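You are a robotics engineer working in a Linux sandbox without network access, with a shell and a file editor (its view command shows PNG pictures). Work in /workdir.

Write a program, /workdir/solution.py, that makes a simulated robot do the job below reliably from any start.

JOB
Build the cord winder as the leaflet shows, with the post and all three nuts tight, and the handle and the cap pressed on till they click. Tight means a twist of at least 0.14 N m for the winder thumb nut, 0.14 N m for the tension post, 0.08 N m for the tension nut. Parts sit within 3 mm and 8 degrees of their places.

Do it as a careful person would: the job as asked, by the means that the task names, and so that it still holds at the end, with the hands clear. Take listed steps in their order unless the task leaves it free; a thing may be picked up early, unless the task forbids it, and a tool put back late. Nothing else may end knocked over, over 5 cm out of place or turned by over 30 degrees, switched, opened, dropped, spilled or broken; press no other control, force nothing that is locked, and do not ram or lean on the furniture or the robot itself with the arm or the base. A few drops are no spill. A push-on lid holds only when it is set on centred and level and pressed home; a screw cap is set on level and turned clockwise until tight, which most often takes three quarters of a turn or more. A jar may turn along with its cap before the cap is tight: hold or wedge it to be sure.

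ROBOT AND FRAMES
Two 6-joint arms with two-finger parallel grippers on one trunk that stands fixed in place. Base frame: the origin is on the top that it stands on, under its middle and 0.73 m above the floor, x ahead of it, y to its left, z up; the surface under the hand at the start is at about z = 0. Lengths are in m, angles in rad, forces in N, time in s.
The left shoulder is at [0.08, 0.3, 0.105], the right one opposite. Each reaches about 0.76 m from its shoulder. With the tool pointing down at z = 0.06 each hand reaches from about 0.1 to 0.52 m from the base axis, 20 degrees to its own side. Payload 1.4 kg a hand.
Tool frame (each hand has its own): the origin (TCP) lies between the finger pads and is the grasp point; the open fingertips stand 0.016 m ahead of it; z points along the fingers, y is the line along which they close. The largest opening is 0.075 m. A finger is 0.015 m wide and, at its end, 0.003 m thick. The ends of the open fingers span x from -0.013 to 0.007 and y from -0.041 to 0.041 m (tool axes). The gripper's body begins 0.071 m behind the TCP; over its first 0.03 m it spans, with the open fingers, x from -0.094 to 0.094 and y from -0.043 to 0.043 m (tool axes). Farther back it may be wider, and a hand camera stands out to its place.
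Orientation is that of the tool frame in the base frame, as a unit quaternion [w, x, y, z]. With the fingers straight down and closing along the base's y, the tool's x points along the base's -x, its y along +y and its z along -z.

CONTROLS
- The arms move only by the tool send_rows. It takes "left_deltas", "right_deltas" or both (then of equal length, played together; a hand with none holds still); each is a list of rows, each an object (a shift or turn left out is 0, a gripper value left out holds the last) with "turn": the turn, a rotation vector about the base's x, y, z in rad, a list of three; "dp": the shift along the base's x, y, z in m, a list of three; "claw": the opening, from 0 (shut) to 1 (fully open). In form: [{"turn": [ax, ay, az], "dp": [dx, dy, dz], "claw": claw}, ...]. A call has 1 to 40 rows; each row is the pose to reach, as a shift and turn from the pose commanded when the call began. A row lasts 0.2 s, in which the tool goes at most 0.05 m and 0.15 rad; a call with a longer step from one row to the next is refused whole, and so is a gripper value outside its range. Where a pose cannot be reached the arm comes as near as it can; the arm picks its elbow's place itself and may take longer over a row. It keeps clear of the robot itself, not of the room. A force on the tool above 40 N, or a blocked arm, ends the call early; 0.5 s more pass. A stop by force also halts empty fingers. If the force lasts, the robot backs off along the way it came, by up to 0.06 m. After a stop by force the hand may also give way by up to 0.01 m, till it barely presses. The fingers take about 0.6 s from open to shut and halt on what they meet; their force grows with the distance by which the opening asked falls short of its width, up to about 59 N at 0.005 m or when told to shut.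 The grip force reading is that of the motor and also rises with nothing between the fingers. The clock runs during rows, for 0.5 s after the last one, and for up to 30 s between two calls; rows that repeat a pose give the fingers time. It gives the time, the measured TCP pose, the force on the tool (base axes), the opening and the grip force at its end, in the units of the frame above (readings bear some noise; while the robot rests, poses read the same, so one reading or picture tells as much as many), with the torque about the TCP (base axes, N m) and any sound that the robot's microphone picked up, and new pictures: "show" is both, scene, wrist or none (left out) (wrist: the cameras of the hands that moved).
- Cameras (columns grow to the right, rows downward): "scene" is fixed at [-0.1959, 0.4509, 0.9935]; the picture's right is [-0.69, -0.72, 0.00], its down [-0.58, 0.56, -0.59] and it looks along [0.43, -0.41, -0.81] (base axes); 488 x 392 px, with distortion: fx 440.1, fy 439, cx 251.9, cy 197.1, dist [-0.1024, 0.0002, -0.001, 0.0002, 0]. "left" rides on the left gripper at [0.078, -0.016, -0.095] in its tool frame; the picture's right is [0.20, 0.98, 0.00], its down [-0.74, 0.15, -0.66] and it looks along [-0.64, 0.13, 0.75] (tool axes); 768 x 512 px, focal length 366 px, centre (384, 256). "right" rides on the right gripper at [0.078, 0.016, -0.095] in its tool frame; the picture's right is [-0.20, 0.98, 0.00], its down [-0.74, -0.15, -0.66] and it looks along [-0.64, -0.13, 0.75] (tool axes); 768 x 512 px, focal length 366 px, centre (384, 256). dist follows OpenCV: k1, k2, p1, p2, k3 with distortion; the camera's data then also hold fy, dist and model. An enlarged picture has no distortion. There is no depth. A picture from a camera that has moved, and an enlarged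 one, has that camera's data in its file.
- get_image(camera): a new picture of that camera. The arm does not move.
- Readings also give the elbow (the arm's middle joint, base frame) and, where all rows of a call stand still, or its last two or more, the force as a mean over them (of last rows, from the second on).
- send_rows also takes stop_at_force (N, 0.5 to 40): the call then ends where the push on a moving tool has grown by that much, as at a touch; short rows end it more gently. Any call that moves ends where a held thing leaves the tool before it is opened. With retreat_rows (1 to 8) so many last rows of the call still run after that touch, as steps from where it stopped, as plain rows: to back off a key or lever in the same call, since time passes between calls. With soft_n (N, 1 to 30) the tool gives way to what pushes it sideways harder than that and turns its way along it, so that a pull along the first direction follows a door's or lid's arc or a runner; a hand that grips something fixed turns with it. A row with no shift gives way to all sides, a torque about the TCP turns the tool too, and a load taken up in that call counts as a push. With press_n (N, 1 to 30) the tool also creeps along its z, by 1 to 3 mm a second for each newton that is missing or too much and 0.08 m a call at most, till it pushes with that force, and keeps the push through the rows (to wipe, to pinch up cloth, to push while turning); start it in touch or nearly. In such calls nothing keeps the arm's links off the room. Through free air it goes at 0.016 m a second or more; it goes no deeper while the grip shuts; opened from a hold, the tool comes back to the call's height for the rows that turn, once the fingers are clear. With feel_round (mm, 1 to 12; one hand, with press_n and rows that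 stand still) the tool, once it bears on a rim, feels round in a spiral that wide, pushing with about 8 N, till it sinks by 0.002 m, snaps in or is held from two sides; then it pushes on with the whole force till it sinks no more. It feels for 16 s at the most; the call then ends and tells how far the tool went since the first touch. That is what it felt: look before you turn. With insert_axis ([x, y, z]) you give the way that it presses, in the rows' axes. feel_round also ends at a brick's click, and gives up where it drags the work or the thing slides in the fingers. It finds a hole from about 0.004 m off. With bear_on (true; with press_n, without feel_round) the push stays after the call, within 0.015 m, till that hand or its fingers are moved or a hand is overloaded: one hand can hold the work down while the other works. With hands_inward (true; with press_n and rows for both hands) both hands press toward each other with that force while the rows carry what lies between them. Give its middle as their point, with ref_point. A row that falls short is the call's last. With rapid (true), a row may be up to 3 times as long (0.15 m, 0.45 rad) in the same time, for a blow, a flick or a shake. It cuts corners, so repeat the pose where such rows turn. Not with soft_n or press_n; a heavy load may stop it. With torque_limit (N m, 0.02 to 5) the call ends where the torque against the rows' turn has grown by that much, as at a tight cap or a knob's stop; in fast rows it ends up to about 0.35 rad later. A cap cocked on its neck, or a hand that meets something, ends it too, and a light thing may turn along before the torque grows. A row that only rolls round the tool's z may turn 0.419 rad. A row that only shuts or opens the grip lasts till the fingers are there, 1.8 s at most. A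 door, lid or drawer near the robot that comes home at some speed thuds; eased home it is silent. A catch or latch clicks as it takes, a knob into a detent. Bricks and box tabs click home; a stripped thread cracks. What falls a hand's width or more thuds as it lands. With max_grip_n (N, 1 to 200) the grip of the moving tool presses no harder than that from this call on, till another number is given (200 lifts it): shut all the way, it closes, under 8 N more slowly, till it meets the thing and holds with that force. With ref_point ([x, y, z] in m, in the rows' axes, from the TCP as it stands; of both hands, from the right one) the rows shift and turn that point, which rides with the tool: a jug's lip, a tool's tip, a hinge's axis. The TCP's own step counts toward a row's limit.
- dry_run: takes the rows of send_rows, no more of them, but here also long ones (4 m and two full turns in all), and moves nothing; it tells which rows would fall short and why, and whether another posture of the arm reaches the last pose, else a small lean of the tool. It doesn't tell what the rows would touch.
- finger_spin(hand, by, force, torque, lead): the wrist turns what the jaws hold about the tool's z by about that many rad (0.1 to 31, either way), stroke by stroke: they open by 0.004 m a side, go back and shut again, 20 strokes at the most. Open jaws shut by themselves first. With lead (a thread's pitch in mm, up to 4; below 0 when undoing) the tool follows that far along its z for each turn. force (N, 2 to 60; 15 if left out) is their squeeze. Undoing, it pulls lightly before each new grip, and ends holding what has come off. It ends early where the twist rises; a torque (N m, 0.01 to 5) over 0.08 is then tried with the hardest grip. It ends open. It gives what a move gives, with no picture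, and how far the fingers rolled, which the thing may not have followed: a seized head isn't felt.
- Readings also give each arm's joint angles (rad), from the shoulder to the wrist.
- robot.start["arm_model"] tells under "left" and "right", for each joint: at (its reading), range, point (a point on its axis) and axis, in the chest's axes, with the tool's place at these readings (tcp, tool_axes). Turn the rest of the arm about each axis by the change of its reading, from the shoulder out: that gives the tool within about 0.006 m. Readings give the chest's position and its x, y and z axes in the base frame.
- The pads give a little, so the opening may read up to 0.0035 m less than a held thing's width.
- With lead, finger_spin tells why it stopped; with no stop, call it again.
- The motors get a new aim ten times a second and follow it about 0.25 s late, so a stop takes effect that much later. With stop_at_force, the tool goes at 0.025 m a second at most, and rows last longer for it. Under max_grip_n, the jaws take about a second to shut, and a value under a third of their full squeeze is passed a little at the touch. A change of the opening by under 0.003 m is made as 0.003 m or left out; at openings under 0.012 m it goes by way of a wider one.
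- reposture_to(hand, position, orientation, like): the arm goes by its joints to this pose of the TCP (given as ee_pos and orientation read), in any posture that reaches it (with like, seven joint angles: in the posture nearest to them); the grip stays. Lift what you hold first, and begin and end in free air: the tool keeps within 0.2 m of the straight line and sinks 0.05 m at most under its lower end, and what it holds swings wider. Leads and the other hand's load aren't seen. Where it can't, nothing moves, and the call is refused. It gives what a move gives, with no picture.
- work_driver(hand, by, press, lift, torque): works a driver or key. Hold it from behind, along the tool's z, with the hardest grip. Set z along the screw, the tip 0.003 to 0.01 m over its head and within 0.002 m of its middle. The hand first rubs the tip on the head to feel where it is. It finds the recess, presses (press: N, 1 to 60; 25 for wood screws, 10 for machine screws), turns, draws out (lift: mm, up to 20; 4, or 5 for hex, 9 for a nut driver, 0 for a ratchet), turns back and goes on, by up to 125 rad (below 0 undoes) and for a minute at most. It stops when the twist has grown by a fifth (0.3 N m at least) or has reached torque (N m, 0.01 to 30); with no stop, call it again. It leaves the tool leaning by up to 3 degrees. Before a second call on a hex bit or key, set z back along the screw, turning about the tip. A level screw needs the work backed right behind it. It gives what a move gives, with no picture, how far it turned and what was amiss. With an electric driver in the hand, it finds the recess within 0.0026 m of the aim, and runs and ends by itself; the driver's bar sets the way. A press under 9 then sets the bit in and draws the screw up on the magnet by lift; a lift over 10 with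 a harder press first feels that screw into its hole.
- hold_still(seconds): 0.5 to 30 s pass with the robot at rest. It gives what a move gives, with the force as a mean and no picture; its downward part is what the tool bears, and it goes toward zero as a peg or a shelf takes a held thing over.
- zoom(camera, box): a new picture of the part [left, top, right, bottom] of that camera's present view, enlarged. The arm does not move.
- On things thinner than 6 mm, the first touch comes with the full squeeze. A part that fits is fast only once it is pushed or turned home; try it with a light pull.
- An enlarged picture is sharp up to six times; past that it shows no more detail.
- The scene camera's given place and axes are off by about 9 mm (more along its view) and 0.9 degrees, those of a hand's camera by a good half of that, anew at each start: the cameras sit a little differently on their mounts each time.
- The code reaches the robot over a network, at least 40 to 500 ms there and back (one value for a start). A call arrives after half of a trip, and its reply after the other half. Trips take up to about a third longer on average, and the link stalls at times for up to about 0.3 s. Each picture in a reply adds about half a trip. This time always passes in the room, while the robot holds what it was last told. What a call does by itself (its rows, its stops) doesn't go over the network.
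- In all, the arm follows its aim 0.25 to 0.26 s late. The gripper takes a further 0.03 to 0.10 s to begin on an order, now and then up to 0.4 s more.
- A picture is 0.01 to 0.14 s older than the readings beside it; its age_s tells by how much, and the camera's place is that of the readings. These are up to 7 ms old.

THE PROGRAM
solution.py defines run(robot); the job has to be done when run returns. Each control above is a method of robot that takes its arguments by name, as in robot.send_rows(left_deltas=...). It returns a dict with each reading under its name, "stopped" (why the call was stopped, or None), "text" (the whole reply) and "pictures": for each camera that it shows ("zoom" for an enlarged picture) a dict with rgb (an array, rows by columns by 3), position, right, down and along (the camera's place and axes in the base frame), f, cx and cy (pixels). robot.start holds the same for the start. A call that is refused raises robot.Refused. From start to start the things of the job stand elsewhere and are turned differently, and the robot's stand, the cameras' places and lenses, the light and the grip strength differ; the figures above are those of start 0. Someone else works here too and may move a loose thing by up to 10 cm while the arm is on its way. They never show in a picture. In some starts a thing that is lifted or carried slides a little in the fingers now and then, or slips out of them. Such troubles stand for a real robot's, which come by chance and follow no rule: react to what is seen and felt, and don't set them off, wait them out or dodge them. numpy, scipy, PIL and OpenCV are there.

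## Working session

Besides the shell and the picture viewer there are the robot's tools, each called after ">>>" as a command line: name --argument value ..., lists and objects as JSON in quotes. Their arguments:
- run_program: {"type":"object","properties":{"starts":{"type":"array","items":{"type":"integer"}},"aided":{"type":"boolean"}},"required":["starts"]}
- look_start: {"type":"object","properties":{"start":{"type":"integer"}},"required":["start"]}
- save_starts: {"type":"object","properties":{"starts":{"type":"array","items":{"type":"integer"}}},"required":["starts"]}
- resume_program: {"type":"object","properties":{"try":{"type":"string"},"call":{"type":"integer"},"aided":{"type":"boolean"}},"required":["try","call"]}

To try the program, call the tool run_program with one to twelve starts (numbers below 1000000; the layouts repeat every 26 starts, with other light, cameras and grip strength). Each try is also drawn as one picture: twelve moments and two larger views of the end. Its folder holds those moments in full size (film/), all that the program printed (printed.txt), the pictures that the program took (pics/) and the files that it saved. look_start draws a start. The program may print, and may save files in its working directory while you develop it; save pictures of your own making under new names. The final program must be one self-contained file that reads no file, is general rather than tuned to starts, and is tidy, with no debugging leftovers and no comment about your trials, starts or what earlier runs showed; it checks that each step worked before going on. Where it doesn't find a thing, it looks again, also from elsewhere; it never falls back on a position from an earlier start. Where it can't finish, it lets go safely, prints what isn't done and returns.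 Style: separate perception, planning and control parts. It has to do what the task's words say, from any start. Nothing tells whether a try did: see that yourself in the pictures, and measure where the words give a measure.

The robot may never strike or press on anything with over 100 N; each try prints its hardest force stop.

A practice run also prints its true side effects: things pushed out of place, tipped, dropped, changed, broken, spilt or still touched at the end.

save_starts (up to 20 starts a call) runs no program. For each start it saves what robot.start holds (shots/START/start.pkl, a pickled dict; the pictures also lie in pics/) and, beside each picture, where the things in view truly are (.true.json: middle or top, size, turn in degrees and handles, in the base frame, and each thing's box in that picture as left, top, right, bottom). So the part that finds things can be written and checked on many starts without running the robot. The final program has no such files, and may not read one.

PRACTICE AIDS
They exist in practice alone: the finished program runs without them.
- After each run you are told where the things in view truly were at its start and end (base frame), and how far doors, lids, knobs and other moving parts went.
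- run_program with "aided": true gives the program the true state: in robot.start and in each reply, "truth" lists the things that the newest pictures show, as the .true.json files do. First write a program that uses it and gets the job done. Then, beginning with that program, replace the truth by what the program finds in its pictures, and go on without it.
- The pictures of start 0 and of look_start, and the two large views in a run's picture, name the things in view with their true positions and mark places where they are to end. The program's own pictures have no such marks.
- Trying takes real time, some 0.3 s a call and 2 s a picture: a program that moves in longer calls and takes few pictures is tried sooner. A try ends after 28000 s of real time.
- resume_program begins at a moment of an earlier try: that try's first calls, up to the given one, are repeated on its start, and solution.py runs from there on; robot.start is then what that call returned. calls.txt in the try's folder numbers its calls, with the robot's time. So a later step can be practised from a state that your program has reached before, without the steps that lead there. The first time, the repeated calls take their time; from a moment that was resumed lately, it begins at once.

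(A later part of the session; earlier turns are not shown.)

```bash
cd /workdir; cat src/a_geometry.py
```

```text
import collections
import copy
import functools
import itertools
import numpy as np
import cv2
from scipy import ndimage
from scipy.sparse.csgraph import dijkstra
from scipy.spatial import ConvexHull
from scipy.spatial.transform import Rotation

cv2.setNumThreads(1)

# ======================================================================================
# Geometry and kinematics
# ======================================================================================

MM = 0.001
DEG = np.pi / 180
EX, EY, EZ = np.eye(3)


def unit(v):
    v = np.asarray(v, float)
    return v / np.maximum(np.linalg.norm(v, axis=-1, keepdims=True), 1e-12)


def rot(vector):
    return cv2.Rodrigues(np.asarray(vector, float))[0]


def rotvec(matrix):
    return Rotation.from_matrix(matrix).as_rotvec()


def pose(position=(0, 0, 0), rotation=None):
    T = np.eye(4)
    T[:3, 3] = position
    if rotation is not None:
        T[:3, :3] = rotation
    return T


def inv(T):
    back = np.array(T)
    back[..., :3, :3] = T[..., :3, :3].swapaxes(-1, -2)
    back[..., :3, 3:] = -back[..., :3, :3] @ T[..., :3, 3:]
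    return back


def apply(T, points):
    return np.asarray(points, float) @ T[:3, :3].T + T[:3, 3]


def apply_each(poses, points):
    """The points as placed by each of several poses."""
    return points @ poses[..., :3, :3].swapaxes(-1, -2) + poses[..., None, :3, 3]


def twist(axis, point=(0, 0, 0)):
    K = np.zeros((4, 4))
    K[:3, :3] = np.cross(np.eye(3), axis)
    K[:3, 3] = np.cross(point, axis)
    return K


def hinged(K, angles):
    """The poses that turn by the angles about the axis of a twist."""
    angles = np.asarray(angles, float)[..., None, None]
    return np.eye(4) + np.sin(angles) * K + (1 - np.cos(angles)) * (K @ K)


def shifted(T, shift):
    T = np.array(T)
    T[..., :3, 3] += shift
    return T


def turned(T, vector, about=None):
    """T turned by a rotation vector (outer axes) about a point, by default its own origin."""
    about = T[:3, 3] if about is None else np.asarray(about, float)
    R = rot(vector)
    return pose(about + R @ (T[:3, 3] - about), R @ T[:3, :3])


def nudged(T, step):
    """T after a step of six numbers: a shift and a turn about its own origin, in outer axes."""
    return pose(T[:3, 3] + step[:3], rot(step[3:]) @ T[:3, :3])


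def difference(T, reference):
    """The step of six numbers that takes reference to T."""
    return np.r_[T[:3, 3] - reference[:3, 3], rotvec(T[:3, :3] @ reference[:3, :3].T)]


def swing_between(a, b):
    """The shortest rotation vector that takes direction a to direction b."""
    axis = np.cross(a, b)
    size = np.linalg.norm(axis)
    if size < 1e-9:
        return np.zeros(3) if np.dot(a, b) > 0 else np.pi * unit(np.cross(a, [0.3, 0.5, 0.8]))
    return axis / size * np.arctan2(size, np.dot(a, b))


def angle_between(a, b):
    return np.arctan2(np.linalg.norm(np.cross(a, b)), np.dot(a, b))


def wrap(angle, period=2 * np.pi):
    return (angle + period / 2) % period - period / 2


def heading(angle):
    return np.array([np.cos(angle), np.sin(angle), 0.0])


def azimuth(v):
    return np.arctan2(v[..., 1], v[..., 0])


def lattice(*axes):
    return np.stack(np.meshgrid(*axes, indexing="ij"), -1).reshape(-1, len(axes))


def tilt_of(T):
    """The angle between a frame's z and the vertical."""
    return np.arccos(np.clip(T[..., 2, 2], -1, 1))


def spun(T, angles):
    """The poses of T turned about the vertical through its origin."""
    return hinged(twist(EZ, T[:3, 3]), angles) @ T


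def full_circle(count):
    return np.arange(count) * 2 * np.pi / count


def upright(x, y, z=0.0, yaw=0.0):
    return pose([x, y, z], rot(yaw * EZ))


def spread_of(shift, turn):
    """The covariance of a step of six numbers, from the standard deviations of its shift and turn."""
    return np.diag(np.r_[np.broadcast_to(shift, 3), np.broadcast_to(turn, 3)] ** 2.0)


def in_axes(R, spread):
    """A covariance of steps, given in a frame with rotation R, in the outer axes."""
    both = np.kron(np.eye(2), R)
    return both @ spread @ both.T


def carry(offset):
    """The matrix that gives the step of a point at an offset from the step of the origin."""
    matrix = np.eye(6)
    matrix[:3, 3:] = np.cross(offset, np.eye(3))
    return matrix


class Grid:
    """Square cells over the robot's surroundings; rows run along x and columns along y."""

    def __init__(self, pitch):
        self.pitch, self.corner = pitch, np.array([-0.4, -1.05])
        self.shape = (round(1.35 / pitch), round(2.1 / pitch))
        self.x, self.y = (self.corner[:, None, None] + np.indices(self.shape) * pitch).astype(np.float32)

    def index(self, points):
        cells = np.round((np.asarray(points)[..., :2] - self.corner) / self.pitch).astype(int)
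        return np.clip(cells[..., 0], 0, self.shape[0] - 1), np.clip(cells[..., 1], 0, self.shape[1] - 1)

    def polygon(self, points):
        """Points in the form that OpenCV draws."""
        return np.round((np.asarray(points)[..., 1::-1] - self.corner[::-1]) / self.pitch).astype(np.int32)

    def distance_to(self, point):
        return np.hypot(self.x - point[0], self.y - point[1])


class Kinematics:
    """One arm as the robot reads it. Joints: yaw, shoulder, elbow, pitch, swing, roll; all zero with the tool down."""

    AXES = np.array([EZ, EY, EY, EY, EX, EZ])
    POINTS = np.array([[0, 0, 0], [0.02, 0, 0], [0.02, 0, 0.264], [0.265, 0, 0.324],
                       [0.265, 0, 0.25], [0.265, 0, 0.25]])
    TWISTS = np.array([twist(axis, point) for axis, point in zip(AXES, POINTS)])
    TOOL = pose([0.221, 0, 0.0837], np.diag([-1.0, 1.0, -1.0]))
    ZERO = np.array([0, 0, 1, 1, 1, 0]) * np.pi / 2
    REAL_JOINTS, STRETCHED = [0, 1, 3, 4, 5, 6], -1.19
    # The robot keeps these spheres of the tool's frame (x, y, z, radius) off the axis under the shoulder.
    GUARD = np.array([(-27, 0, -40, 128), (76, 15, -94, 90), (76, -15, -94, 90), (-38, 0, -66, 136)]) * MM

    def __init__(self, side, start):
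        model = start["arm_model"][side]
        self.side, self.mirror = side, 1 if side == "left" else -1
        self.signs = np.array([-self.mirror, 1, 1, 1, self.mirror, self.mirror])
        self.origin = np.array([*model["point"][0][:2], start["chest position"][2]])
        limits = (np.array(model["range"])[self.REAL_JOINTS].T - self.ZERO) * self.signs
        self.lower, self.upper, self.barred = limits.min(0), limits.max(0), np.zeros((0, 6))

    def from_reply(self, reply):
        """The joint angles that agree best with the rounded angles and tool pose in a reply."""
        q = (np.array(reply[self.side + "_joint angles"])[self.REAL_JOINTS] - self.ZERO) * self.signs
        w, x, y, z = reply[self.side + "_orientation"]
        read = pose(reply[self.side + "_ee_pos"], Rotation.from_quat([x, y, z, w]).as_matrix())
        weights = np.repeat([6.0, 0.7], 3)
        J = self.jacobian(q) * weights[:, None]
        return q + np.linalg.solve(J.T @ J + np.eye(6), J.T @ (difference(read, self.forward(q)) * weights))

    def links(self, q):
        """How each link has moved from where it is at zero angles."""
        moves = hinged(self.TWISTS, q)
        moves[..., 0, :3, 3] += self.origin
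        for i in range(1, 6):
            moves[..., i, :, :] = moves[..., i - 1, :, :] @ moves[..., i, :, :]
        return moves

    def forward(self, q):
        return self.links(q)[..., 5, :, :] @ self.TOOL

    def jacobian(self, q, point=None):
        """The step of a point that rides with the tool, by default the TCP, for a step of each joint."""
        links = self.links(q)
        point = (links[5] @ self.TOOL)[:3, 3] if point is None else point
        axes = np.einsum("nij,nj->ni", links[:, :3, :3], self.AXES)
        pivots = np.einsum("nij,nj->ni", links[:, :3, :3], self.POINTS) + links[:, :3, 3]
        return np.vstack([np.cross(axes, point - pivots).T, axes.T])

    def inverse(self, T):
        """The elbow-up joint angles for tool poses, not a number where too far; limits are not checked."""
        moved = T @ inv(self.TOOL)
        wrist = moved[..., :3, :3] @ self.POINTS[4] + moved[..., :3, 3] - self.origin
        yaw = azimuth(wrist)
        R = hinged(self.TWISTS[0], -yaw) @ moved
        lean = np.arctan2(R[..., 0, 2], R[..., 2, 2])
        swing = -np.arcsin(np.clip(R[..., 1, 2], -1, 1))
        roll = np.arctan2(R[..., 1, 0], R[..., 1, 1])
        upper, fore, hand = np.diff(self.POINTS[1:5], axis=0)
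        x = np.hypot(wrist[..., 0], wrist[..., 1]) - self.POINTS[1, 0] - hand[2] * np.sin(lean)
        z = wrist[..., 2] - hand[2] * np.cos(lean)
        a, b = np.linalg.norm(upper), np.linalg.norm(fore)
        cosine = (x * x + z * z - a * a - b * b) / (2 * a * b)
        bend = np.arccos(np.where(np.abs(cosine) < 0.99, cosine, np.nan))
        shoulder = np.arctan2(x, z) - np.arctan2(b * np.sin(bend), a + b * cosine)
        elbow = bend - np.arctan2(fore[0], fore[2])
        return np.stack([yaw, shoulder, elbow, lean - shoulder - elbow, swing, roll], -1)

    def margin(self, q):
        """About how far the joints may turn before one is at its end, or the robot bars the way."""
        guards = apply_each(self.forward(q), self.GUARD[:, :3]) - self.origin
        gaps = np.linalg.norm(np.maximum(guards, [-np.inf, -np.inf, 0]), axis=-1) - self.GUARD[:, 3]
        barred = np.linalg.norm((q[..., None, :] - self.barred) * [1, 1, 1, 0.6, 0.5, 0.3], axis=-1) - 0.08
        stretch = (q[..., 2:3] - self.STRETCHED) / 4
        return np.nan_to_num(np.concatenate([q - self.lower, self.upper - q, 4 * gaps, barred, stretch], -1).min(-1), nan=-1.0)
```

```bash
cd /workdir; cat src/g_planning.py
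```

```text
# ======================================================================================
# Planning: free space, routes, grasps and places
# ======================================================================================

LEANS = np.array([0, 8, 16, 24, 30, 33, 36, 40, 45, 50, 56, -8, -16, -24, -32, -37, -41, -45, -52]) * DEG
CLEAR_SIGHT = unit([0, -0.38, 1])  # in a hand camera's axes: midway between the fingertips and the picture's edge


class Room:
    """The table and everything that is known to stand on it."""

    HORIZON = 30 * MM

    def __init__(self, things=()):
        self.things = list(things)

    def without(self, *things):
        return Room(thing for thing in self.things if thing not in things)

    def of_shape(self, *meshes):
        return [thing for thing in self.things if thing.mesh in meshes]

    def put(self, mesh, *poses):
        """Let the things of one shape be those at the given poses."""
        self.things = [thing for thing in self.things if thing.mesh is not mesh] + [Thing(mesh, T) for T in poses]

    def gaps(self, centres, radii, horizon):
        """The gap between each sphere and the nearest thing, as far as a horizon."""
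        gaps, radii = np.full(len(centres), horizon), np.broadcast_to(radii, len(centres))
        squares = np.einsum("ij,ij->i", centres, centres)
        for thing in self.things:
            middle, reach = thing.middle, thing.mesh.size + horizon
            near = np.flatnonzero(squares - 2 * np.einsum("ij,j->i", centres, middle) + middle @ middle < (radii + reach) ** 2)
            if len(near):
                distances = thing.mesh.distance(apply(inv(thing.pose), centres[near])) - radii[near]
                gaps[near] = np.minimum(gaps[near], distances)
        return gaps

    def gaps_of(self, spheres):
        """For each set of spheres (x, y, z, radius), the least gap to a thing."""
        return self.gaps(spheres[..., :3].reshape(-1, 3), spheres[..., 3].ravel(), self.HORIZON).reshape(spheres.shape[:-1]).min(-1)

    def clearance(self, spheres):
        """The same, counting the table too."""
        return np.minimum(self.gaps_of(spheres), (spheres[..., 2] - spheres[..., 3]).min(-1))

    def fills(self, part):
        """Whether things take up much of the place of a part."""
        return np.mean(self.gaps(apply(part.pose, part.kind.skin[:, :3]), 0.0, MM) < -1.5 * MM) > 0.3


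def placed_spheres(poses, spheres):
    centres = apply_each(poses, spheres[:, :3])
    return np.concatenate([centres, np.broadcast_to(spheres[:, 3:], (*centres.shape[:-1], 1))], -1)


def backed_off(hand, lift, draw=0.0):
    """A hand's pose raised by lift and drawn back along its fingers."""
    return shifted(hand, lift * EZ - draw * hand[..., :3, 2])


class Body:
    """One arm in the room, with its fingers at some gap and perhaps a load, given as spheres in the hand's frame."""

    LEVERS = np.array([0.45, 0.45, 0.4, 0.25, 0.2, 0.14])
    FOLDS = np.array([[-0.2, 0.12, -0.12, 0.0], [-0.62, 0.42, -0.1, 0.0]])
    MARGIN, JOINT_MARGIN = 16 * MM, 0.04
    # The leeways that a route keeps, the most careful first, and how they have to grow with the distance from its ends.
    LEEWAYS, GROWTH = np.array([[16, 90, 10], [16, 16, 10], [4, 4, 2]]) * MM, np.array([0.15, 0.6, 0.15])

    def __init__(self, arm, room, gap, load=None):
        self.arm, self.room = arm, room
        self.spheres = hand_spheres(gap) if load is None else np.vstack([hand_spheres(gap), load])

    def spheres_at(self, q):
        links = self.arm.links(q)
        spheres = [placed_spheres(links[..., i, :, :], group) for i, group in ARM_SPHERES.items()]
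        return np.concatenate([*spheres, placed_spheres(self.arm.hand(q), self.spheres)], -2)

    def clearance(self, q):
        return self.room.clearance(self.spheres_at(q))

    def leeways(self, q):
        """The gap to things, the height over the table and the distance from the arm's own limits."""
        spheres = self.spheres_at(q)
        return np.stack([self.room.gaps_of(spheres), (spheres[..., 2] - spheres[..., 3]).min(-1), self.arm.kinematics.margin(q) / 4], -1)

    def reaches(self, q):
        return self.arm.kinematics.margin(q) > self.JOINT_MARGIN

    def approach_cost(self, hands, lift, draw=0.0, needed=0.0):
        """What it costs to come to each of the hand's poses, along the fingers by draw and then down by lift.

        It is infinite where it cannot be done."""
        way = [backed_off(hands, height) for height in (0, *np.arange(6 * MM, lift, 12 * MM), lift)]
        way += [backed_off(hands, lift, share * draw) for share in (0.5, 1) if draw]
        q = self.arm.solve(np.stack(way, 1))
        margins = self.arm.kinematics.margin(q).min(1)
        costs, able = np.full(len(hands), np.inf), margins > self.JOINT_MARGIN
        if able.any():
            able[able] = self.clearance(q[able, 0]) > needed
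        if able.any():
            gaps = self.clearance(q[able, 1:]).min(1)
            tight = np.maximum(1 - gaps / (7 * MM), 0)
            costs[able] = np.where(gaps > needed, 0.1 / margins[able] + 4 * tight ** 2, np.inf)
        return costs

    def distances(self, these, those):
        return np.linalg.norm((these[:, None] - those) * self.LEVERS, axis=-1)

    def between(self, a, b):
        return np.linspace(a, b, int(np.linalg.norm((b - a) * self.LEVERS) / (12 * MM)) + 3)[1:-1]

    def shaft(self, q):
        """A posture and those straight above it, as far as the hand can rise without coming nearer to anything."""
        shaft, least = [q], min(self.clearance(q) - 1.5 * MM, self.MARGIN)
        for top in self.arm.solve(np.array([shifted(self.arm.hand(q), lift * MM * EZ) for lift in (25, 50, 75, 110)])):
            if not self.reaches(top) or self.clearance(np.vstack([self.between(q, top), top])).min() < least:
                break
            shaft.append(top)
        return np.array(shaft)

    def stopovers(self, shaft, count):
        """Postures by which to leave a shaft: with the shoulder raised, with the arm folded, and some by chance."""
        top = shaft[-1]
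        reach = max(np.linalg.norm((self.arm.hand(top)[:3, 3] - self.arm.kinematics.origin)[:2]), 0.2)
        raised = [top - np.eye(6)[1] * lift * MM / reach for lift in (45, 100, 170)]
        folded = [top + share * np.r_[0, fold - top[1:5], 0] for fold, share in zip(self.FOLDS[[0, 0, 1]], (0.45, 1, 1))]
        chance = np.random.default_rng(0).normal(0, [0.25, 0.2, 0.2, 0.3, 0.3, 0.7], (count, 6))
        return np.vstack([raised, folded, folded[-1] * (np.arange(6) < 5), np.resize([top, *raised, *folded], chance.shape) + chance])

    def route(self, start, goal, thorough=True):
        """Joint angles to pass through, the goal included, or None."""
        shafts = [self.shaft(q) for q in (start, goal)]
        stages = [(self.LEEWAYS[0], 0)] + [(leeways, 14) for leeways in self.LEEWAYS if thorough]
        return next(filter(None, (self.connect(shafts, *stage) for stage in stages)), None)

    def connect(self, shafts, wanted, count):
        """The shortest route from the foot of one shaft to that of the other which keeps the wanted leeways, or None."""
        ends, goal = np.vstack(shafts), len(shafts[0])
        floors = self.leeways(ends) - 1.5 * MM

        def is_clear(q):
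            needed = (floors + self.distances(q, ends)[..., None] * self.GROWTH).min(1)
            return (self.leeways(q) >= np.minimum(needed, wanted)).all(1)

        @functools.cache
        def is_open(a, b):
            q = self.between(nodes[a], nodes[b])
            in_shaft = a == 0 and b < goal or b == goal and goal < a < len(ends)
            return in_shaft or all(is_clear(batch).all() for batch in (q[::4], q))

        nodes = np.vstack([self.stopovers(shaft, count) for shaft in shafts])
        nodes = np.vstack([ends, nodes[is_clear(nodes)]])
        lengths = self.distances(nodes, nodes) + 30 * MM
        while (onward := dijkstra(lengths, indices=goal, return_predecessors=True)[1])[0] >= 0:
            path = [0]
            while path[-1] != goal:
                path.append(onward[path[-1]])
            closed = next((leg for leg in zip(path, path[1:]) if not is_open(*leg)), None)
            if closed is None:
                return list(nodes[path[1:]])
            lengths[closed] = lengths[closed[::-1]] = np.inf
        return None


class Grasp:
    """A pose of the hand in a part's frame, and the width of the part between the fingers."""

    PAD, THIN = np.array([0, 0, 10 * MM]), 6 * MM
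    ROOM_TO_TAKE, ROOM_TO_LEAVE, OVER_GROUND = (13 * MM, 7 * MM), 6 * MM, 1.5 * MM

    def __init__(self, kind, hand, width, cost=0.0):
        self.kind, self.hand, self.width, self.cost = kind, hand, width, cost

    @property
    def lean(self):
        """The angle between the fingers and the part's downward axis."""
        return np.pi - tilt_of(self.hand)

    @property
    def span(self):
        """The gap that open fingers need; more than the width where they stand askew to the part."""
        return self.width + 22 * MM * (abs(self.hand[2, 1]) > 0.2)

    @property
    def load(self):
        return placed_spheres(inv(self.hand), self.kind.skin)

    @property
    def key(self):
        """The same for grasps that differ only by a turn that the part allows."""
        rows = self.hand[:3] if self.kind.sides else self.hand[2]
        return (self.width, *np.round(rows * [15, 15, 15, 300]).ravel())

    @classmethod
    def centred(cls, hand):
        """The hand's pose once the fingers have brought the part's axis midway between them."""
        pad = apply(hand, cls.PAD)
        hand = turned(hand, swing_between(hand[:3, 1], hand[:3, 1] * [1, 1, 0]), pad)
        return shifted(hand, -(pad @ hand[:3, 1]) * hand[:3, 1])

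    def closed(self, hand=None):
        """The grasp once the fingers have closed from this or another pose."""
        return Grasp(self.kind, self.centred(self.hand if hand is None else hand), self.width, self.cost)


def closing_directions(part, waist, awkward):
    R = part.pose[:3, :3]
    if part.kind.sides:
        directions = [R @ heading(angle * DEG) for angle in part.kind.sides[waist]]
        return [d for d in directions if abs(d[2]) < 0.5]
    level = np.cross(R[:, 2], EZ)
    if np.linalg.norm(level) > 0.55:
        rolls = [0, 18, -18, 30, -30, 42, -42][:7 if part.kind.waists[waist, 0] < Grasp.THIN / 2 else 3]
        variants = lattice([0, 30, -30], rolls) * DEG if awkward else [(0, 0)]
        return [rot(skew * EZ) @ rot(roll * R[:, 2]) @ unit(sign * level) for sign in (1, -1) for skew, roll in variants]
    directions = [unit(np.cross(R[:, 2], heading(angle))) for angle in full_circle(24)]
    return [d for d in directions if abs(d[2]) < 0.3]


def grasps_of(part, ground=0.0, awkward=False):
    """The ways in which the fingers fit round a part as it lies over a ground; the awkward ones turn it as they close."""
    kind, T, grasps = part.kind, part.pose, []
    back, rise = inv(T), T[2, 2]
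    for waist, (radius, low, high) in enumerate(kind.waists):
        if 2 * radius < Grasp.THIN and not awkward:
            continue
        heights = [low + 6 * MM] if rise > 0.8 else [high - 6 * MM] if rise < -0.8 else np.linspace(low + 5 * MM, high - 3 * MM, 3)
        if kind.reversible and abs(rise) < 0.8:
            heights = [*heights[::2], *(kind.height - heights[::2])]
        for closing in closing_directions(part, waist, awkward):
            down = -T[:3, 2] * np.sign(rise) if abs(rise) > 0.8 else unit(closing * closing[2] - EZ)
            for lean in LEANS:
                along = rot(closing * lean) @ down
                R = np.c_[np.cross(closing, along), closing, along]
                for height in heights:
                    hand = back @ pose(apply(T, height * EZ) - R @ Grasp.PAD, R)
                    if rise > 0.6:
                        hand = shifted(hand, max(low - apply(hand, FINGER_TIP)[:, 2].min(), 0) * EZ)
                    lowest = apply(T @ hand, FINGER_TIP)[:, 2].min() - abs(closing[2]) * (radius + 8 * MM)
                    hand = shifted(hand, max(ground + Grasp.OVER_GROUND - lowest, 0) * back[:3, 2])
                    cost = 2.0 * waist + (lean / (50 * DEG)) ** 2 + 6 * abs(closing[2]) + 4 * abs(hand[2, 1])
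                    grasps.append(Grasp(kind, hand, 2 * radius, cost))
    return grasps


def room_below(part, grasp, gap, ground):
    """How far open fingers could sink from a grasp before they meet the ground or a ledge of the part."""
    tips = apply(part.pose @ grasp.hand, np.vstack([FINGER_TIP + sign * (gap / 2 + 1.5 * MM) * EY for sign in (1, -1)]))
    depths = [depth for depth in np.arange(0, 6, 0.5) * MM if part.mesh.distance(apply(inv(part.pose), tips - depth * EZ)).min() < 0]
    return min([tips[:, 2].min() - ground, *depths])


class Taking:
    """A grasp that an arm can come down on, with the gap to which it opens."""

    LIFT, DRAW = 15 * MM, 23 * MM

    def __init__(self, arm, grasp, gap, cost):
        self.arm, self.grasp, self.gap, self.cost = arm, grasp, gap, cost


def takings_of(arm, room, part, grasps, leeway=0.0):
    """The grasps that the arm can make even if it is off to any side by a leeway, the cheapest first."""
    found, others = [], room.without(part)
    offsets = np.array([pose(leeway * heading(angle)) for angle in full_circle(6)])
    for span in {grasp.span for grasp in grasps}:
        waiting = [grasp for grasp in grasps if grasp.span == span]
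        for extra, spare in enumerate(Grasp.ROOM_TO_TAKE):
            if not waiting:
                break
            gap = min(span + spare, FULL_OPENING)
            hands = part.pose @ np.array([grasp.hand for grasp in waiting])
            costs = Body(arm, others, gap).approach_cost(hands, Taking.LIFT, Taking.DRAW)
            for i in np.flatnonzero(costs < np.inf):
                if (part.mesh.distance(apply(waiting[i].hand, hand_spheres(gap)[:, :3])).min() < 1.5 * MM
                        or others.clearance(placed_spheres(hands[i], hand_spheres(waiting[i].width))) < -MM
                        or leeway and others.gaps_of(placed_spheres(offsets @ hands[i], hand_spheres(gap))).min() < 0):
                    costs[i] = np.inf
            found += [Taking(arm, g, gap, g.cost + cost + 1.5 * extra) for g, cost in zip(waiting, costs) if cost < np.inf]
            waiting = [g for g, cost in zip(waiting, costs) if cost > 2]
    return sorted(found, key=lambda taking: taking.cost)


def shove_along(arm, room, part, ground, way):
    """The place behind a part, as a Taking, from which the shut fingers can slide it along a way; or None."""
    leans, rolls = lattice([0, 14, 26, 35, 42, 47, 52], np.arange(-105, 106, 15)).T * DEG
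    hands = upright(0, 0, 0, azimuth(part.middle - arm.kinematics.origin)) @ hinged(twist(EY), -leans) @ hinged(twist(EZ), rolls)
    hands = hands @ pose(rotation=Kinematics.TOOL[:3, :3])
    spheres, forward = hand_spheres(0.0), unit(way)
    tips = placed_spheres(hands, spheres[spheres[:, 2] > 14 * MM])
    hands[:, :3, 3] = [*part.middle[:2], ground + Grasp.OVER_GROUND] - np.c_[tips[..., :2].mean(1), (tips[..., 2] - tips[..., 3]).min(1)]
    for _ in range(40):
        hands[Room([part]).gaps_of(placed_spheres(hands, spheres)) < 4 * MM, :3, 3] -= 2.5 * MM * forward
    costs = Body(arm, room, 0.0).approach_cost(hands, Taking.LIFT, Taking.DRAW) + 3 * leans + 1 - np.abs(hands[:, :3, 1] @ forward)
    body = Body(arm, room.without(part), 0.0)
    for i in np.argsort(costs)[:np.isfinite(costs).sum()]:
        q = arm.solve(np.array([shifted(hands[i], share * way) for share in np.linspace(0, 1.1, 12)]))
        if body.reaches(q).all() and body.clearance(q).min() > -0.5 * MM:
            return Taking(arm, Grasp(part.kind, inv(part.pose) @ hands[i], 0.0), 0.0, costs[i])
    return None


class Goal:
    """Poses in which a part may be left, each with a cost, and the lift from which it has to come down on them."""

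    def __init__(self, poses, costs, lift):
        self.poses, self.costs, self.lift = poses, np.broadcast_to(costs, len(poses)), lift

    def best(self, arm, room, grasp, needed=0.0):
        """The cost and the pose of the best way to leave a part so held, with a gap that is needed to other things."""
        hands = self.poses @ grasp.hand
        leans = np.pi - tilt_of(hands)
        costs = np.where(leans < 65 * DEG, self.costs + 2 * (leans / (50 * DEG)) ** 2, np.inf)
        body, least, best = Body(arm, room, grasp.width + Grasp.ROOM_TO_LEAVE), np.inf, None
        for batch in np.array_split(np.argsort(costs), len(costs) // 60 + 1):
            batch = batch[costs[batch] < least]
            if len(batch):
                totals = costs[batch] + body.approach_cost(hands[batch], self.lift, needed=needed)
                if totals.min() < least:
                    least, best = totals.min(), self.poses[batch[totals.argmin()]]
        return least, best


def strains_at(arms, spots):
    """How hard it is for each of the arms to work at each of the spots."""
    return np.array([((np.linalg.norm((spots - arm.kinematics.origin)[:, :2], axis=1) - 0.31) / 0.14) ** 4 for arm in arms])


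def ways_to_ease(room, arms, part):
    """The level shifts by which a part is free to slide to a roomier or nearer place, the best first."""
    ways = np.array([[0, 0, 0], *(length * MM * heading(angle) for angle in full_circle(24) for length in (25, 45, 65, 85))])
    poses = np.array([[shifted(part.pose, share * way) for share in np.linspace(0, 1, 12)] for way in ways])
    gaps = room.gaps_of(placed_spheres(poses, part.kind.skin))
    rolling = (1 - np.abs(unit(ways) @ part.pose[:3, 2])) * (abs(part.pose[2, 2]) < 0.5)
    around = room.gaps(part.middle + ways, 0.0, 70 * MM)
    costs = strains_at(arms, part.middle + ways).min(0) + 10 * (1 - around / (70 * MM)) ** 2
    good = (gaps.min(1) > min(gaps[0, 0], 2 * MM) - 1.5 * MM) & (costs < costs[0] - 0.5)
    return ways[good][np.argsort((costs + 2 * rolling)[good])]


def free_spots(room, ground, arms, part, count=8):
    """Roomy places within the outline of ground points that one of the arms reaches with ease, and their costs."""
    faces = ConvexHull(ground[:, :2]).equations
    spots = lattice(np.arange(0.1, 0.62, 0.02), np.arange(-0.56, 0.57, 0.02), [8 * MM])
    spots = spots[(spots[:, :2] @ faces[:, :2].T + faces[:, 2]).max(1) < 0]
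    gaps = room.gaps(spots, np.linalg.norm(part.mesh.vertices[:, :2], axis=1).max(), 70 * MM)
    costs = np.where(gaps > 14 * MM, (1 - gaps / (70 * MM)) ** 2 * 6, np.inf) + np.linalg.norm(spots - part.middle, axis=1)
    strains = strains_at(arms, spots)
    costs, chosen = costs + np.min(strains, 0), []
    ranks = costs + 2.0 * (np.max(strains, 0) > 1.5)
    while len(chosen) < count and ranks.min() < 14:
        chosen.append((spots[ranks.argmin()] * [1, 1, 0], costs[ranks.argmin()]))
        distances = np.linalg.norm(spots - spots[ranks.argmin()], axis=1)
        ranks = np.where(distances < 0.05, np.inf, ranks + 1.5 * (distances < 0.15))
    return chosen


class Layover:
    """Places on the table where a part can be left, no further from upright than it is, each with a cost."""

    TURNS, LIFT = hinged(twist(EZ), full_circle(12)), 35 * MM

    def __init__(self, part, spots, shaky=False):
        self.kind = kind = part.kind
        most = max(tilt_of(part.pose), min(tilt_of(rest) for rest in kind.rests if not self.is_shaky(rest))) + 25 * DEG
        self.rests = [self.settled(kind, rest) for rest in kind.rests if tilt_of(rest) < most and (shaky or not self.is_shaky(rest))]
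        self.places = np.array([shifted(self.TURNS, spot) for spot, _ in spots]).reshape(-1, 4, 4)
        self.costs = [np.repeat([cost + 12 * self.is_shaky(rest) for _, cost in spots], len(self.TURNS)) for rest in self.rests]

    def is_shaky(self, rest):
        return not self.kind.stands and abs(rest[2, 2]) > 0.9

    @staticmethod
    def settled(kind, T):
        """The pose on the table with its middle over the origin and, if the part is round, its axis leaning toward x."""
        if not kind.sides:
            T = turned(T, -azimuth(T[:3, 2]) * EZ)
        return kind.grounded(shifted(T, -apply(T, kind.mesh.centre)), 0.0)

    def look_ahead(self, rooms, goal_for):
        """Add to each place what it costs to take the part on from there; rooms holds the room of each arm."""
        for rest, costs in zip(self.rests, self.costs):
            grasps = {grasp.key: grasp for grasp in grasps_of(Thing(self.kind.mesh, rest, self.kind))}.values()
            grasps = [g for g in grasps if Room().clearance(placed_spheres(rest @ g.hand, hand_spheres(g.width))) > MM]
            onward = np.full(len(costs), np.inf)
            for arm, room in rooms.items():
                ways = [(g.cost + goal_for(g).best(arm, room, g)[0], g) for g in grasps]
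                for cost, g in sorted((way for way in ways if way[0] < np.inf), key=lambda way: way[0])[:10]:
                    body = Body(arm, room, min(g.width + Grasp.ROOM_TO_TAKE[0], FULL_OPENING))
                    onward = np.minimum(onward, cost + body.approach_cost(self.places @ rest @ g.hand, Taking.LIFT, Taking.DRAW, MM))
            onward = onward.reshape(-1, len(self.TURNS))
            if abs(rest[2, 2]) > 0.98 and not self.kind.sides:
                onward[:] = onward.min(1, keepdims=True)
            costs += (onward + sum(np.isinf(np.roll(onward, step, 1)) for step in (1, -1))).ravel()
        return self

    def goal_for(self, grasp):
        """The poses for a part so held: in a rest, or so near it that it drops into it."""
        kind, closing, poses, totals = self.kind, grasp.hand[:3, 1], [np.eye(4)[None]], [[np.inf]]
        for rest, costs in zip(self.rests, self.costs):
            tilts = [tilt_of(rest), np.pi - tilt_of(rest)][:1 + kind.reversible]
            downs = [-rest[2, :3]] if kind.sides else [rot(unit(closing * [1, 1, 0]) * sign * tilt) @ -EZ for tilt in tilts
                                                       for sign in ((1, -1) if np.sin(tilt) > 0.1 else (1,))]
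            for down in downs:
                lean = angle_between(down, grasp.hand[:3, 2])
                slacks = (0, 4, -4, 8, -8) if lean > 35 * DEG and not self.is_shaky(rest) else (0,)
                for slack in slacks if abs(down @ closing) < 0.2 and lean < 60 * DEG else ():
                    T = pose(rotation=rot(swing_between(rot(closing * slack * DEG) @ down, -EZ)))
                    if angle_between(T[:3, :3] @ grasp.hand[:3, 2], -EZ) < min(lean + 1e-3, 54 * DEG):
                        poses.append(self.places @ self.settled(kind, T))
                        totals.append(costs + (slack / 5) ** 2)
        return Goal(np.concatenate(poses), np.concatenate(totals), self.LIFT)


def plan_transfer(rooms, takings, goal_for):
    """The cheapest of the takings, counting the way to leave the part; goal_for gives the Goal for a grasp."""
    best, least, known = None, np.inf, {}
    for taking in takings:
        if taking.cost >= least:
            break
        held = taking.grasp.closed()
        key = taking.arm.side, held.key
        if key not in known:
            known[key] = goal_for(held).best(taking.arm, rooms[taking.arm], held)[0]
        if taking.cost + known[key] < least:
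            best, least = taking, taking.cost + known[key]
    return least, best


def plan_fetching(rooms, part, takings, goal_for, spots):
    """The first move on the way to a goal: a taking, and the layover on the table that it leads to, if one is needed."""
    plans, layover = [], None
    for moves in range(1, 5):
        cost, taking = plan_transfer(rooms, takings, goal_for)
        plans.append((cost + 2 * moves, taking, layover))
        if min(plan[0] for plan in plans) < 7 + 6 * moves or not takings or not spots or moves == 4:
            break
        layover = Layover(part, spots, shaky=True).look_ahead(rooms, goal_for)
        goal_for = layover.goal_for
    return min(plans, key=lambda plan: plan[0])


def random_postures(arm, count=28000):
    """Joint angles with the hand well over the table and its camera looking down."""
    low, high = [-2.0, -0.7, -0.85, -1.7, -0.9, -1.95], [2.0, 1.15, 0.8, -0.08, 0.9, 1.95]
    q = np.random.default_rng(1).uniform(low, high, (count, 6))
    hands = np.concatenate([arm.hand(batch) for batch in np.array_split(q, 20)])
    return q[(hands[:, 2, 3] > 0.09) & (hands[:, 2, 3] < 0.42) & ((hands @ arm.mount)[:, 2, 2] < -0.45)]


def sharpness(view, q, points):
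    """For each posture and point, the pixels to a millimetre of table; zero where the hand's camera would not see it."""
    cameras = view.arm.camera(q)
    seen = apply_each(inv(cameras), points)
    pixels = view.picture.project(seen)
    u, v = np.clip(pixels, 0, view.picture.bounds[1]).astype(int).transpose(2, 0, 1)
    clear = view.picture.contains(pixels, 20) & (seen[..., 2] > 0.05) & ~view.hand_mask(view.picture, 16)[v, u]
    distances = np.linalg.norm(seen, axis=-1)
    steepness = (cameras[:, None, 2, 3] - points[:, 2]) / distances
    return clear * (steepness > 0.45) * view.picture.f * MM / distances * np.sqrt(np.abs(steepness))


def viewing_postures(body, start, point, radius, avoid=(), axis=None):
    """Joint angles that give a near, slanting and unhindered view of a point, the best first.

    avoid: directions not to look from. axis: a level direction along which to look, if it can be done."""
    arm = body.arm
    lean, side, roll, distances = lattice([-0.5, -0.25, 0, 0.25, 0.5, 0.8], [-0.6, -0.3, 0, 0.3, 0.6], np.linspace(-1.9, 1.9, 9),
                                          [0.19, 0.23, 0.28, 0.35]).T
    hands = upright(*point, azimuth(point - arm.kinematics.origin)) @ hinged(twist(EY), -lean) @ hinged(twist(EX), side)
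    hands = hands @ hinged(twist(EZ), roll) @ pose(rotation=Kinematics.TOOL[:3, :3])
    targets = apply(arm.mount, CLEAR_SIGHT * distances[:, None])
    hands[:, :3, 3] -= np.einsum("nij,nj->ni", hands[:, :3, :3], targets)
    q = arm.solve(hands)
    able = body.reaches(q) & (hands[:, 2, 3] > 0.08)
    q, distances, directions = q[able], distances[able], unit((hands[able] @ arm.mount)[:, :3, 3] - point)
    costs = (np.arccos(directions[:, 2]) / (38 * DEG) - 1) ** 2 * 3 + 8 * np.abs(distances - 4.2 * radius)
    costs += np.linalg.norm((q - start) * Body.LEVERS, axis=1)
    for direction in avoid:
        costs += 4 * np.maximum(directions @ direction - 0.5, 0)
    if axis is not None:
        costs += 8 * np.maximum(0.55 - np.abs(directions @ axis), 0)
    lines = point + directions[:, None] * np.linspace(radius + 12 * MM, 0.17, 12)[:, None]
    gaps = body.room.gaps(lines.reshape(-1, 3), 0.0, Room.HORIZON).reshape(-1, 12).min(1)
    return q[np.argsort(costs + 3 * np.maximum(1 - gaps / min(radius, 15 * MM), 0))]


def screwing_arcs(body, hand, axis, needed):
    """The unbroken ranges of turns about a vertical axis through which the hand can go, each as lowest and highest."""
    turns = np.arange(-6.3, 6.3, 0.05)
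    q = body.arm.solve(hinged(twist(EZ, axis), turns) @ hand)
    free = body.arm.kinematics.margin(q) > 0.05
    free[free] = body.clearance(q[free]) > needed
    return [(turns[span][0], turns[span][-1]) for span, in ndimage.find_objects(ndimage.label(free)[0])]


def arc_nearest(arcs, least=40 * DEG):
    """Of the arcs that are not shorter than least, the one nearest to no turn at all, or None."""
    return min((arc for arc in arcs if arc[1] - arc[0] > least), key=lambda arc: max(arc[0], -arc[1]), default=None)


def first_reachable(body, start, postures):
    """The route to the first of the postures that is clear of everything and can be got to, or None."""
    clear = []
    for batch in np.array_split(postures, len(postures) // 60 + 1):
        if len(batch) and len(clear) < 8:
            clear += list(batch[(body.clearance(batch) > Body.MARGIN + 4 * MM) & body.reaches(batch)])
    tries = [(q, False) for q in clear[:8]] + [(q, True) for q in clear[:1]]
    return next(filter(None, (body.route(start, *goal) for goal in tries)), None)
```

```bash
cd /workdir; cat tools/dev.py; cat tools/calls.py; ls tools exp; ls runs | tail -30
```

```text
# development helpers (not part of the solution)
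import glob, pickle, time, os, sys
def load_src(g, upto=None):
    for f in sorted(glob.glob('/workdir/src/*.py')):
        if upto and os.path.basename(f)[0]>upto: break
        exec(compile(open(f).read(), f, 'exec'), g)
class Recorder:
    def __init__(s, robot):
        s._r=robot; s.start=robot.start; s.Refused=robot.Refused; s._f=open('log.pkl','wb'); s._t=time.time(); s._n=0
        s._dump('start',{},robot.start)
    def _dump(s,name,kw,r):
        d={k:v for k,v in r.items() if k!='pictures'}
        d['pictures']={c:{k:v for k,v in p.items() if k!='rgb'} for c,p in r.get('pictures',{}).items()}
        pickle.dump((s._n,name,kw,d,time.time()-s._t),s._f); s._f.flush(); s._n+=1
    def note(s,tag,**kw):
        pickle.dump((s._n-1,'note:'+tag,kw,{},time.time()-s._t),s._f); s._f.flush()
    def __getattr__(s,name):
        fn=getattr(s._r,name)
        def call(**kw):
            if s._n>1450 or time.time()-s._t>6000: raise RuntimeError("dev cap")
            try: r=fn(**kw)
            except s.Refused as e:
                s._dump(name,kw,{'text':'REFUSED '+str(e)}); raise
            s._dump(name,kw,r); return r
        return call
def read_log(run):
    out=[]; f=open(run+'/log.pkl','rb')
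    while True:
        try: out.append(pickle.load(f))
        except EOFError: return out
def pic_files(run):
    """(call index, camera) -> png file, by order."""
    L=read_log(run); out={}
    for cam in ('left','right','scene','zoom'):
        files=sorted(glob.glob(run+f'/pics/*_{cam}.png'),key=lambda f:int(os.path.basename(f).split('_')[0]))
        calls=[n for n,name,kw,r,t in L if cam in r.get('pictures',{})]
        if len(files)!=len(calls): print('picture count differs',cam,len(files),len(calls))
        for n,f in zip(calls,files): out[n,cam]=f
    return out
def load_pic(run,n,cam,L=None,F=None):
    import cv2
    L=L or read_log(run); F=F or pic_files(run)
    r=next(r for m,name,kw,r,t in L if m==n and not name.startswith('note'))
    p=dict(r['pictures'][cam]); p['rgb']=cv2.imread(F[n,cam])[:,:,::-1].copy()
    return p
def one_thread():
    import ctypes,numpy,scipy.linalg
        lib=ctypes.CDLL(l)
        for f in('scipy_openblas_set_num_threads64_','scipy_openblas_set_num_threads','openblas_set_num_threads64_','openblas_set_num_threads'):
            if hasattr(lib,f): getattr(lib,f)(1)
# usage: calls.py run a b : joint readings and forces per call
import sys; sys.path.insert(0,'/workdir/tools')
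import dev,numpy as np
np.set_printoptions(suppress=True,linewidth=200,precision=1)
run=sys.argv[1]; run=run if '/' in run else 'runs/'+run
a,b=map(int,sys.argv[2:4]); g={}; dev.load_src(g,'a')
K=None
for n,name,kw,r,t in dev.read_log(run):
    if name=='start': K={s:g['Kinematics'](r,s) if False else None for s in('left','right')}
    if a<=n<=b and name=='send_rows':
        s='left' if 'left_deltas' in kw else 'right'; d=kw[s+'_deltas']
        print(n,s[0],len(d),'claw %.2f'%d[0]['claw'] if 'claw' in d[0] else '','dp',np.array(d[-1]['dp'])*1e3,'p',np.array(r[s+'_ee_pos'])*1e3,'q',' '.join('%.3f'%x for x in r[s+'_joint angles']),'F',np.array(r[s+'_contact_force']),'gap %.1f'%(r[s+'_finger_gap']*1e3),r.get('stopped') or '',r.get('heard') or '')
exp:
common.py
dry.py
e2.py
e3.py
e4.py
e5.py
e6.py
e7.py
e8.py
full.py
probe.py
raw.py

tools:
__pycache__
an2.py
an5.py
board0.py
calib0.py
calls.py
chk4.py
crops.py
data.py
dev.py
drift.py
ed.py
fake.py
fingers0.py
fingers1.py
fingers2.py
fric.py
fstat.py
gates.py
ghosts.py
hdr.py
helix0.py
helix1.py
keys.py
kin0.py
mont.py
oor.py
ov.py
parts0.py
parts1.py
pfit.py
pics.py
plate0.py
plate1.py
plot.py
resid.py
rp.py
s0.py
s1.py
s2.py
s3.py
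s4.py
s5.py
s6.py
screw.py
seen.py
self0.py
self1.py
self2.py
shapes.py
sheets.py
stiff.py
surv.py
sync.py
t1.py
t10.py
t11.py
t12.py
t13.py
t14.py
t15.py
t16.py
t17.py
t18.py
t19.py
t2.py
t3.py
t4.py
t5.py
t6.py
t7.py
t8.py
t9.py
track.py
useexp.sh
views0.py
viz.py
014_start8
014_start9
015_start0
015_start1
016_start3
016_start8
017_start26
017_start27
017_start28
017_start29
017_start30
017_start31
017_start32
017_start33
017_start35
017_start36
017_start37
017_start38
018_start52
018_start53
018_start55
018_start56
018_start57
018_start58
018_start59
018_start60
018_start61
018_start62
018_start63
018_start64
```

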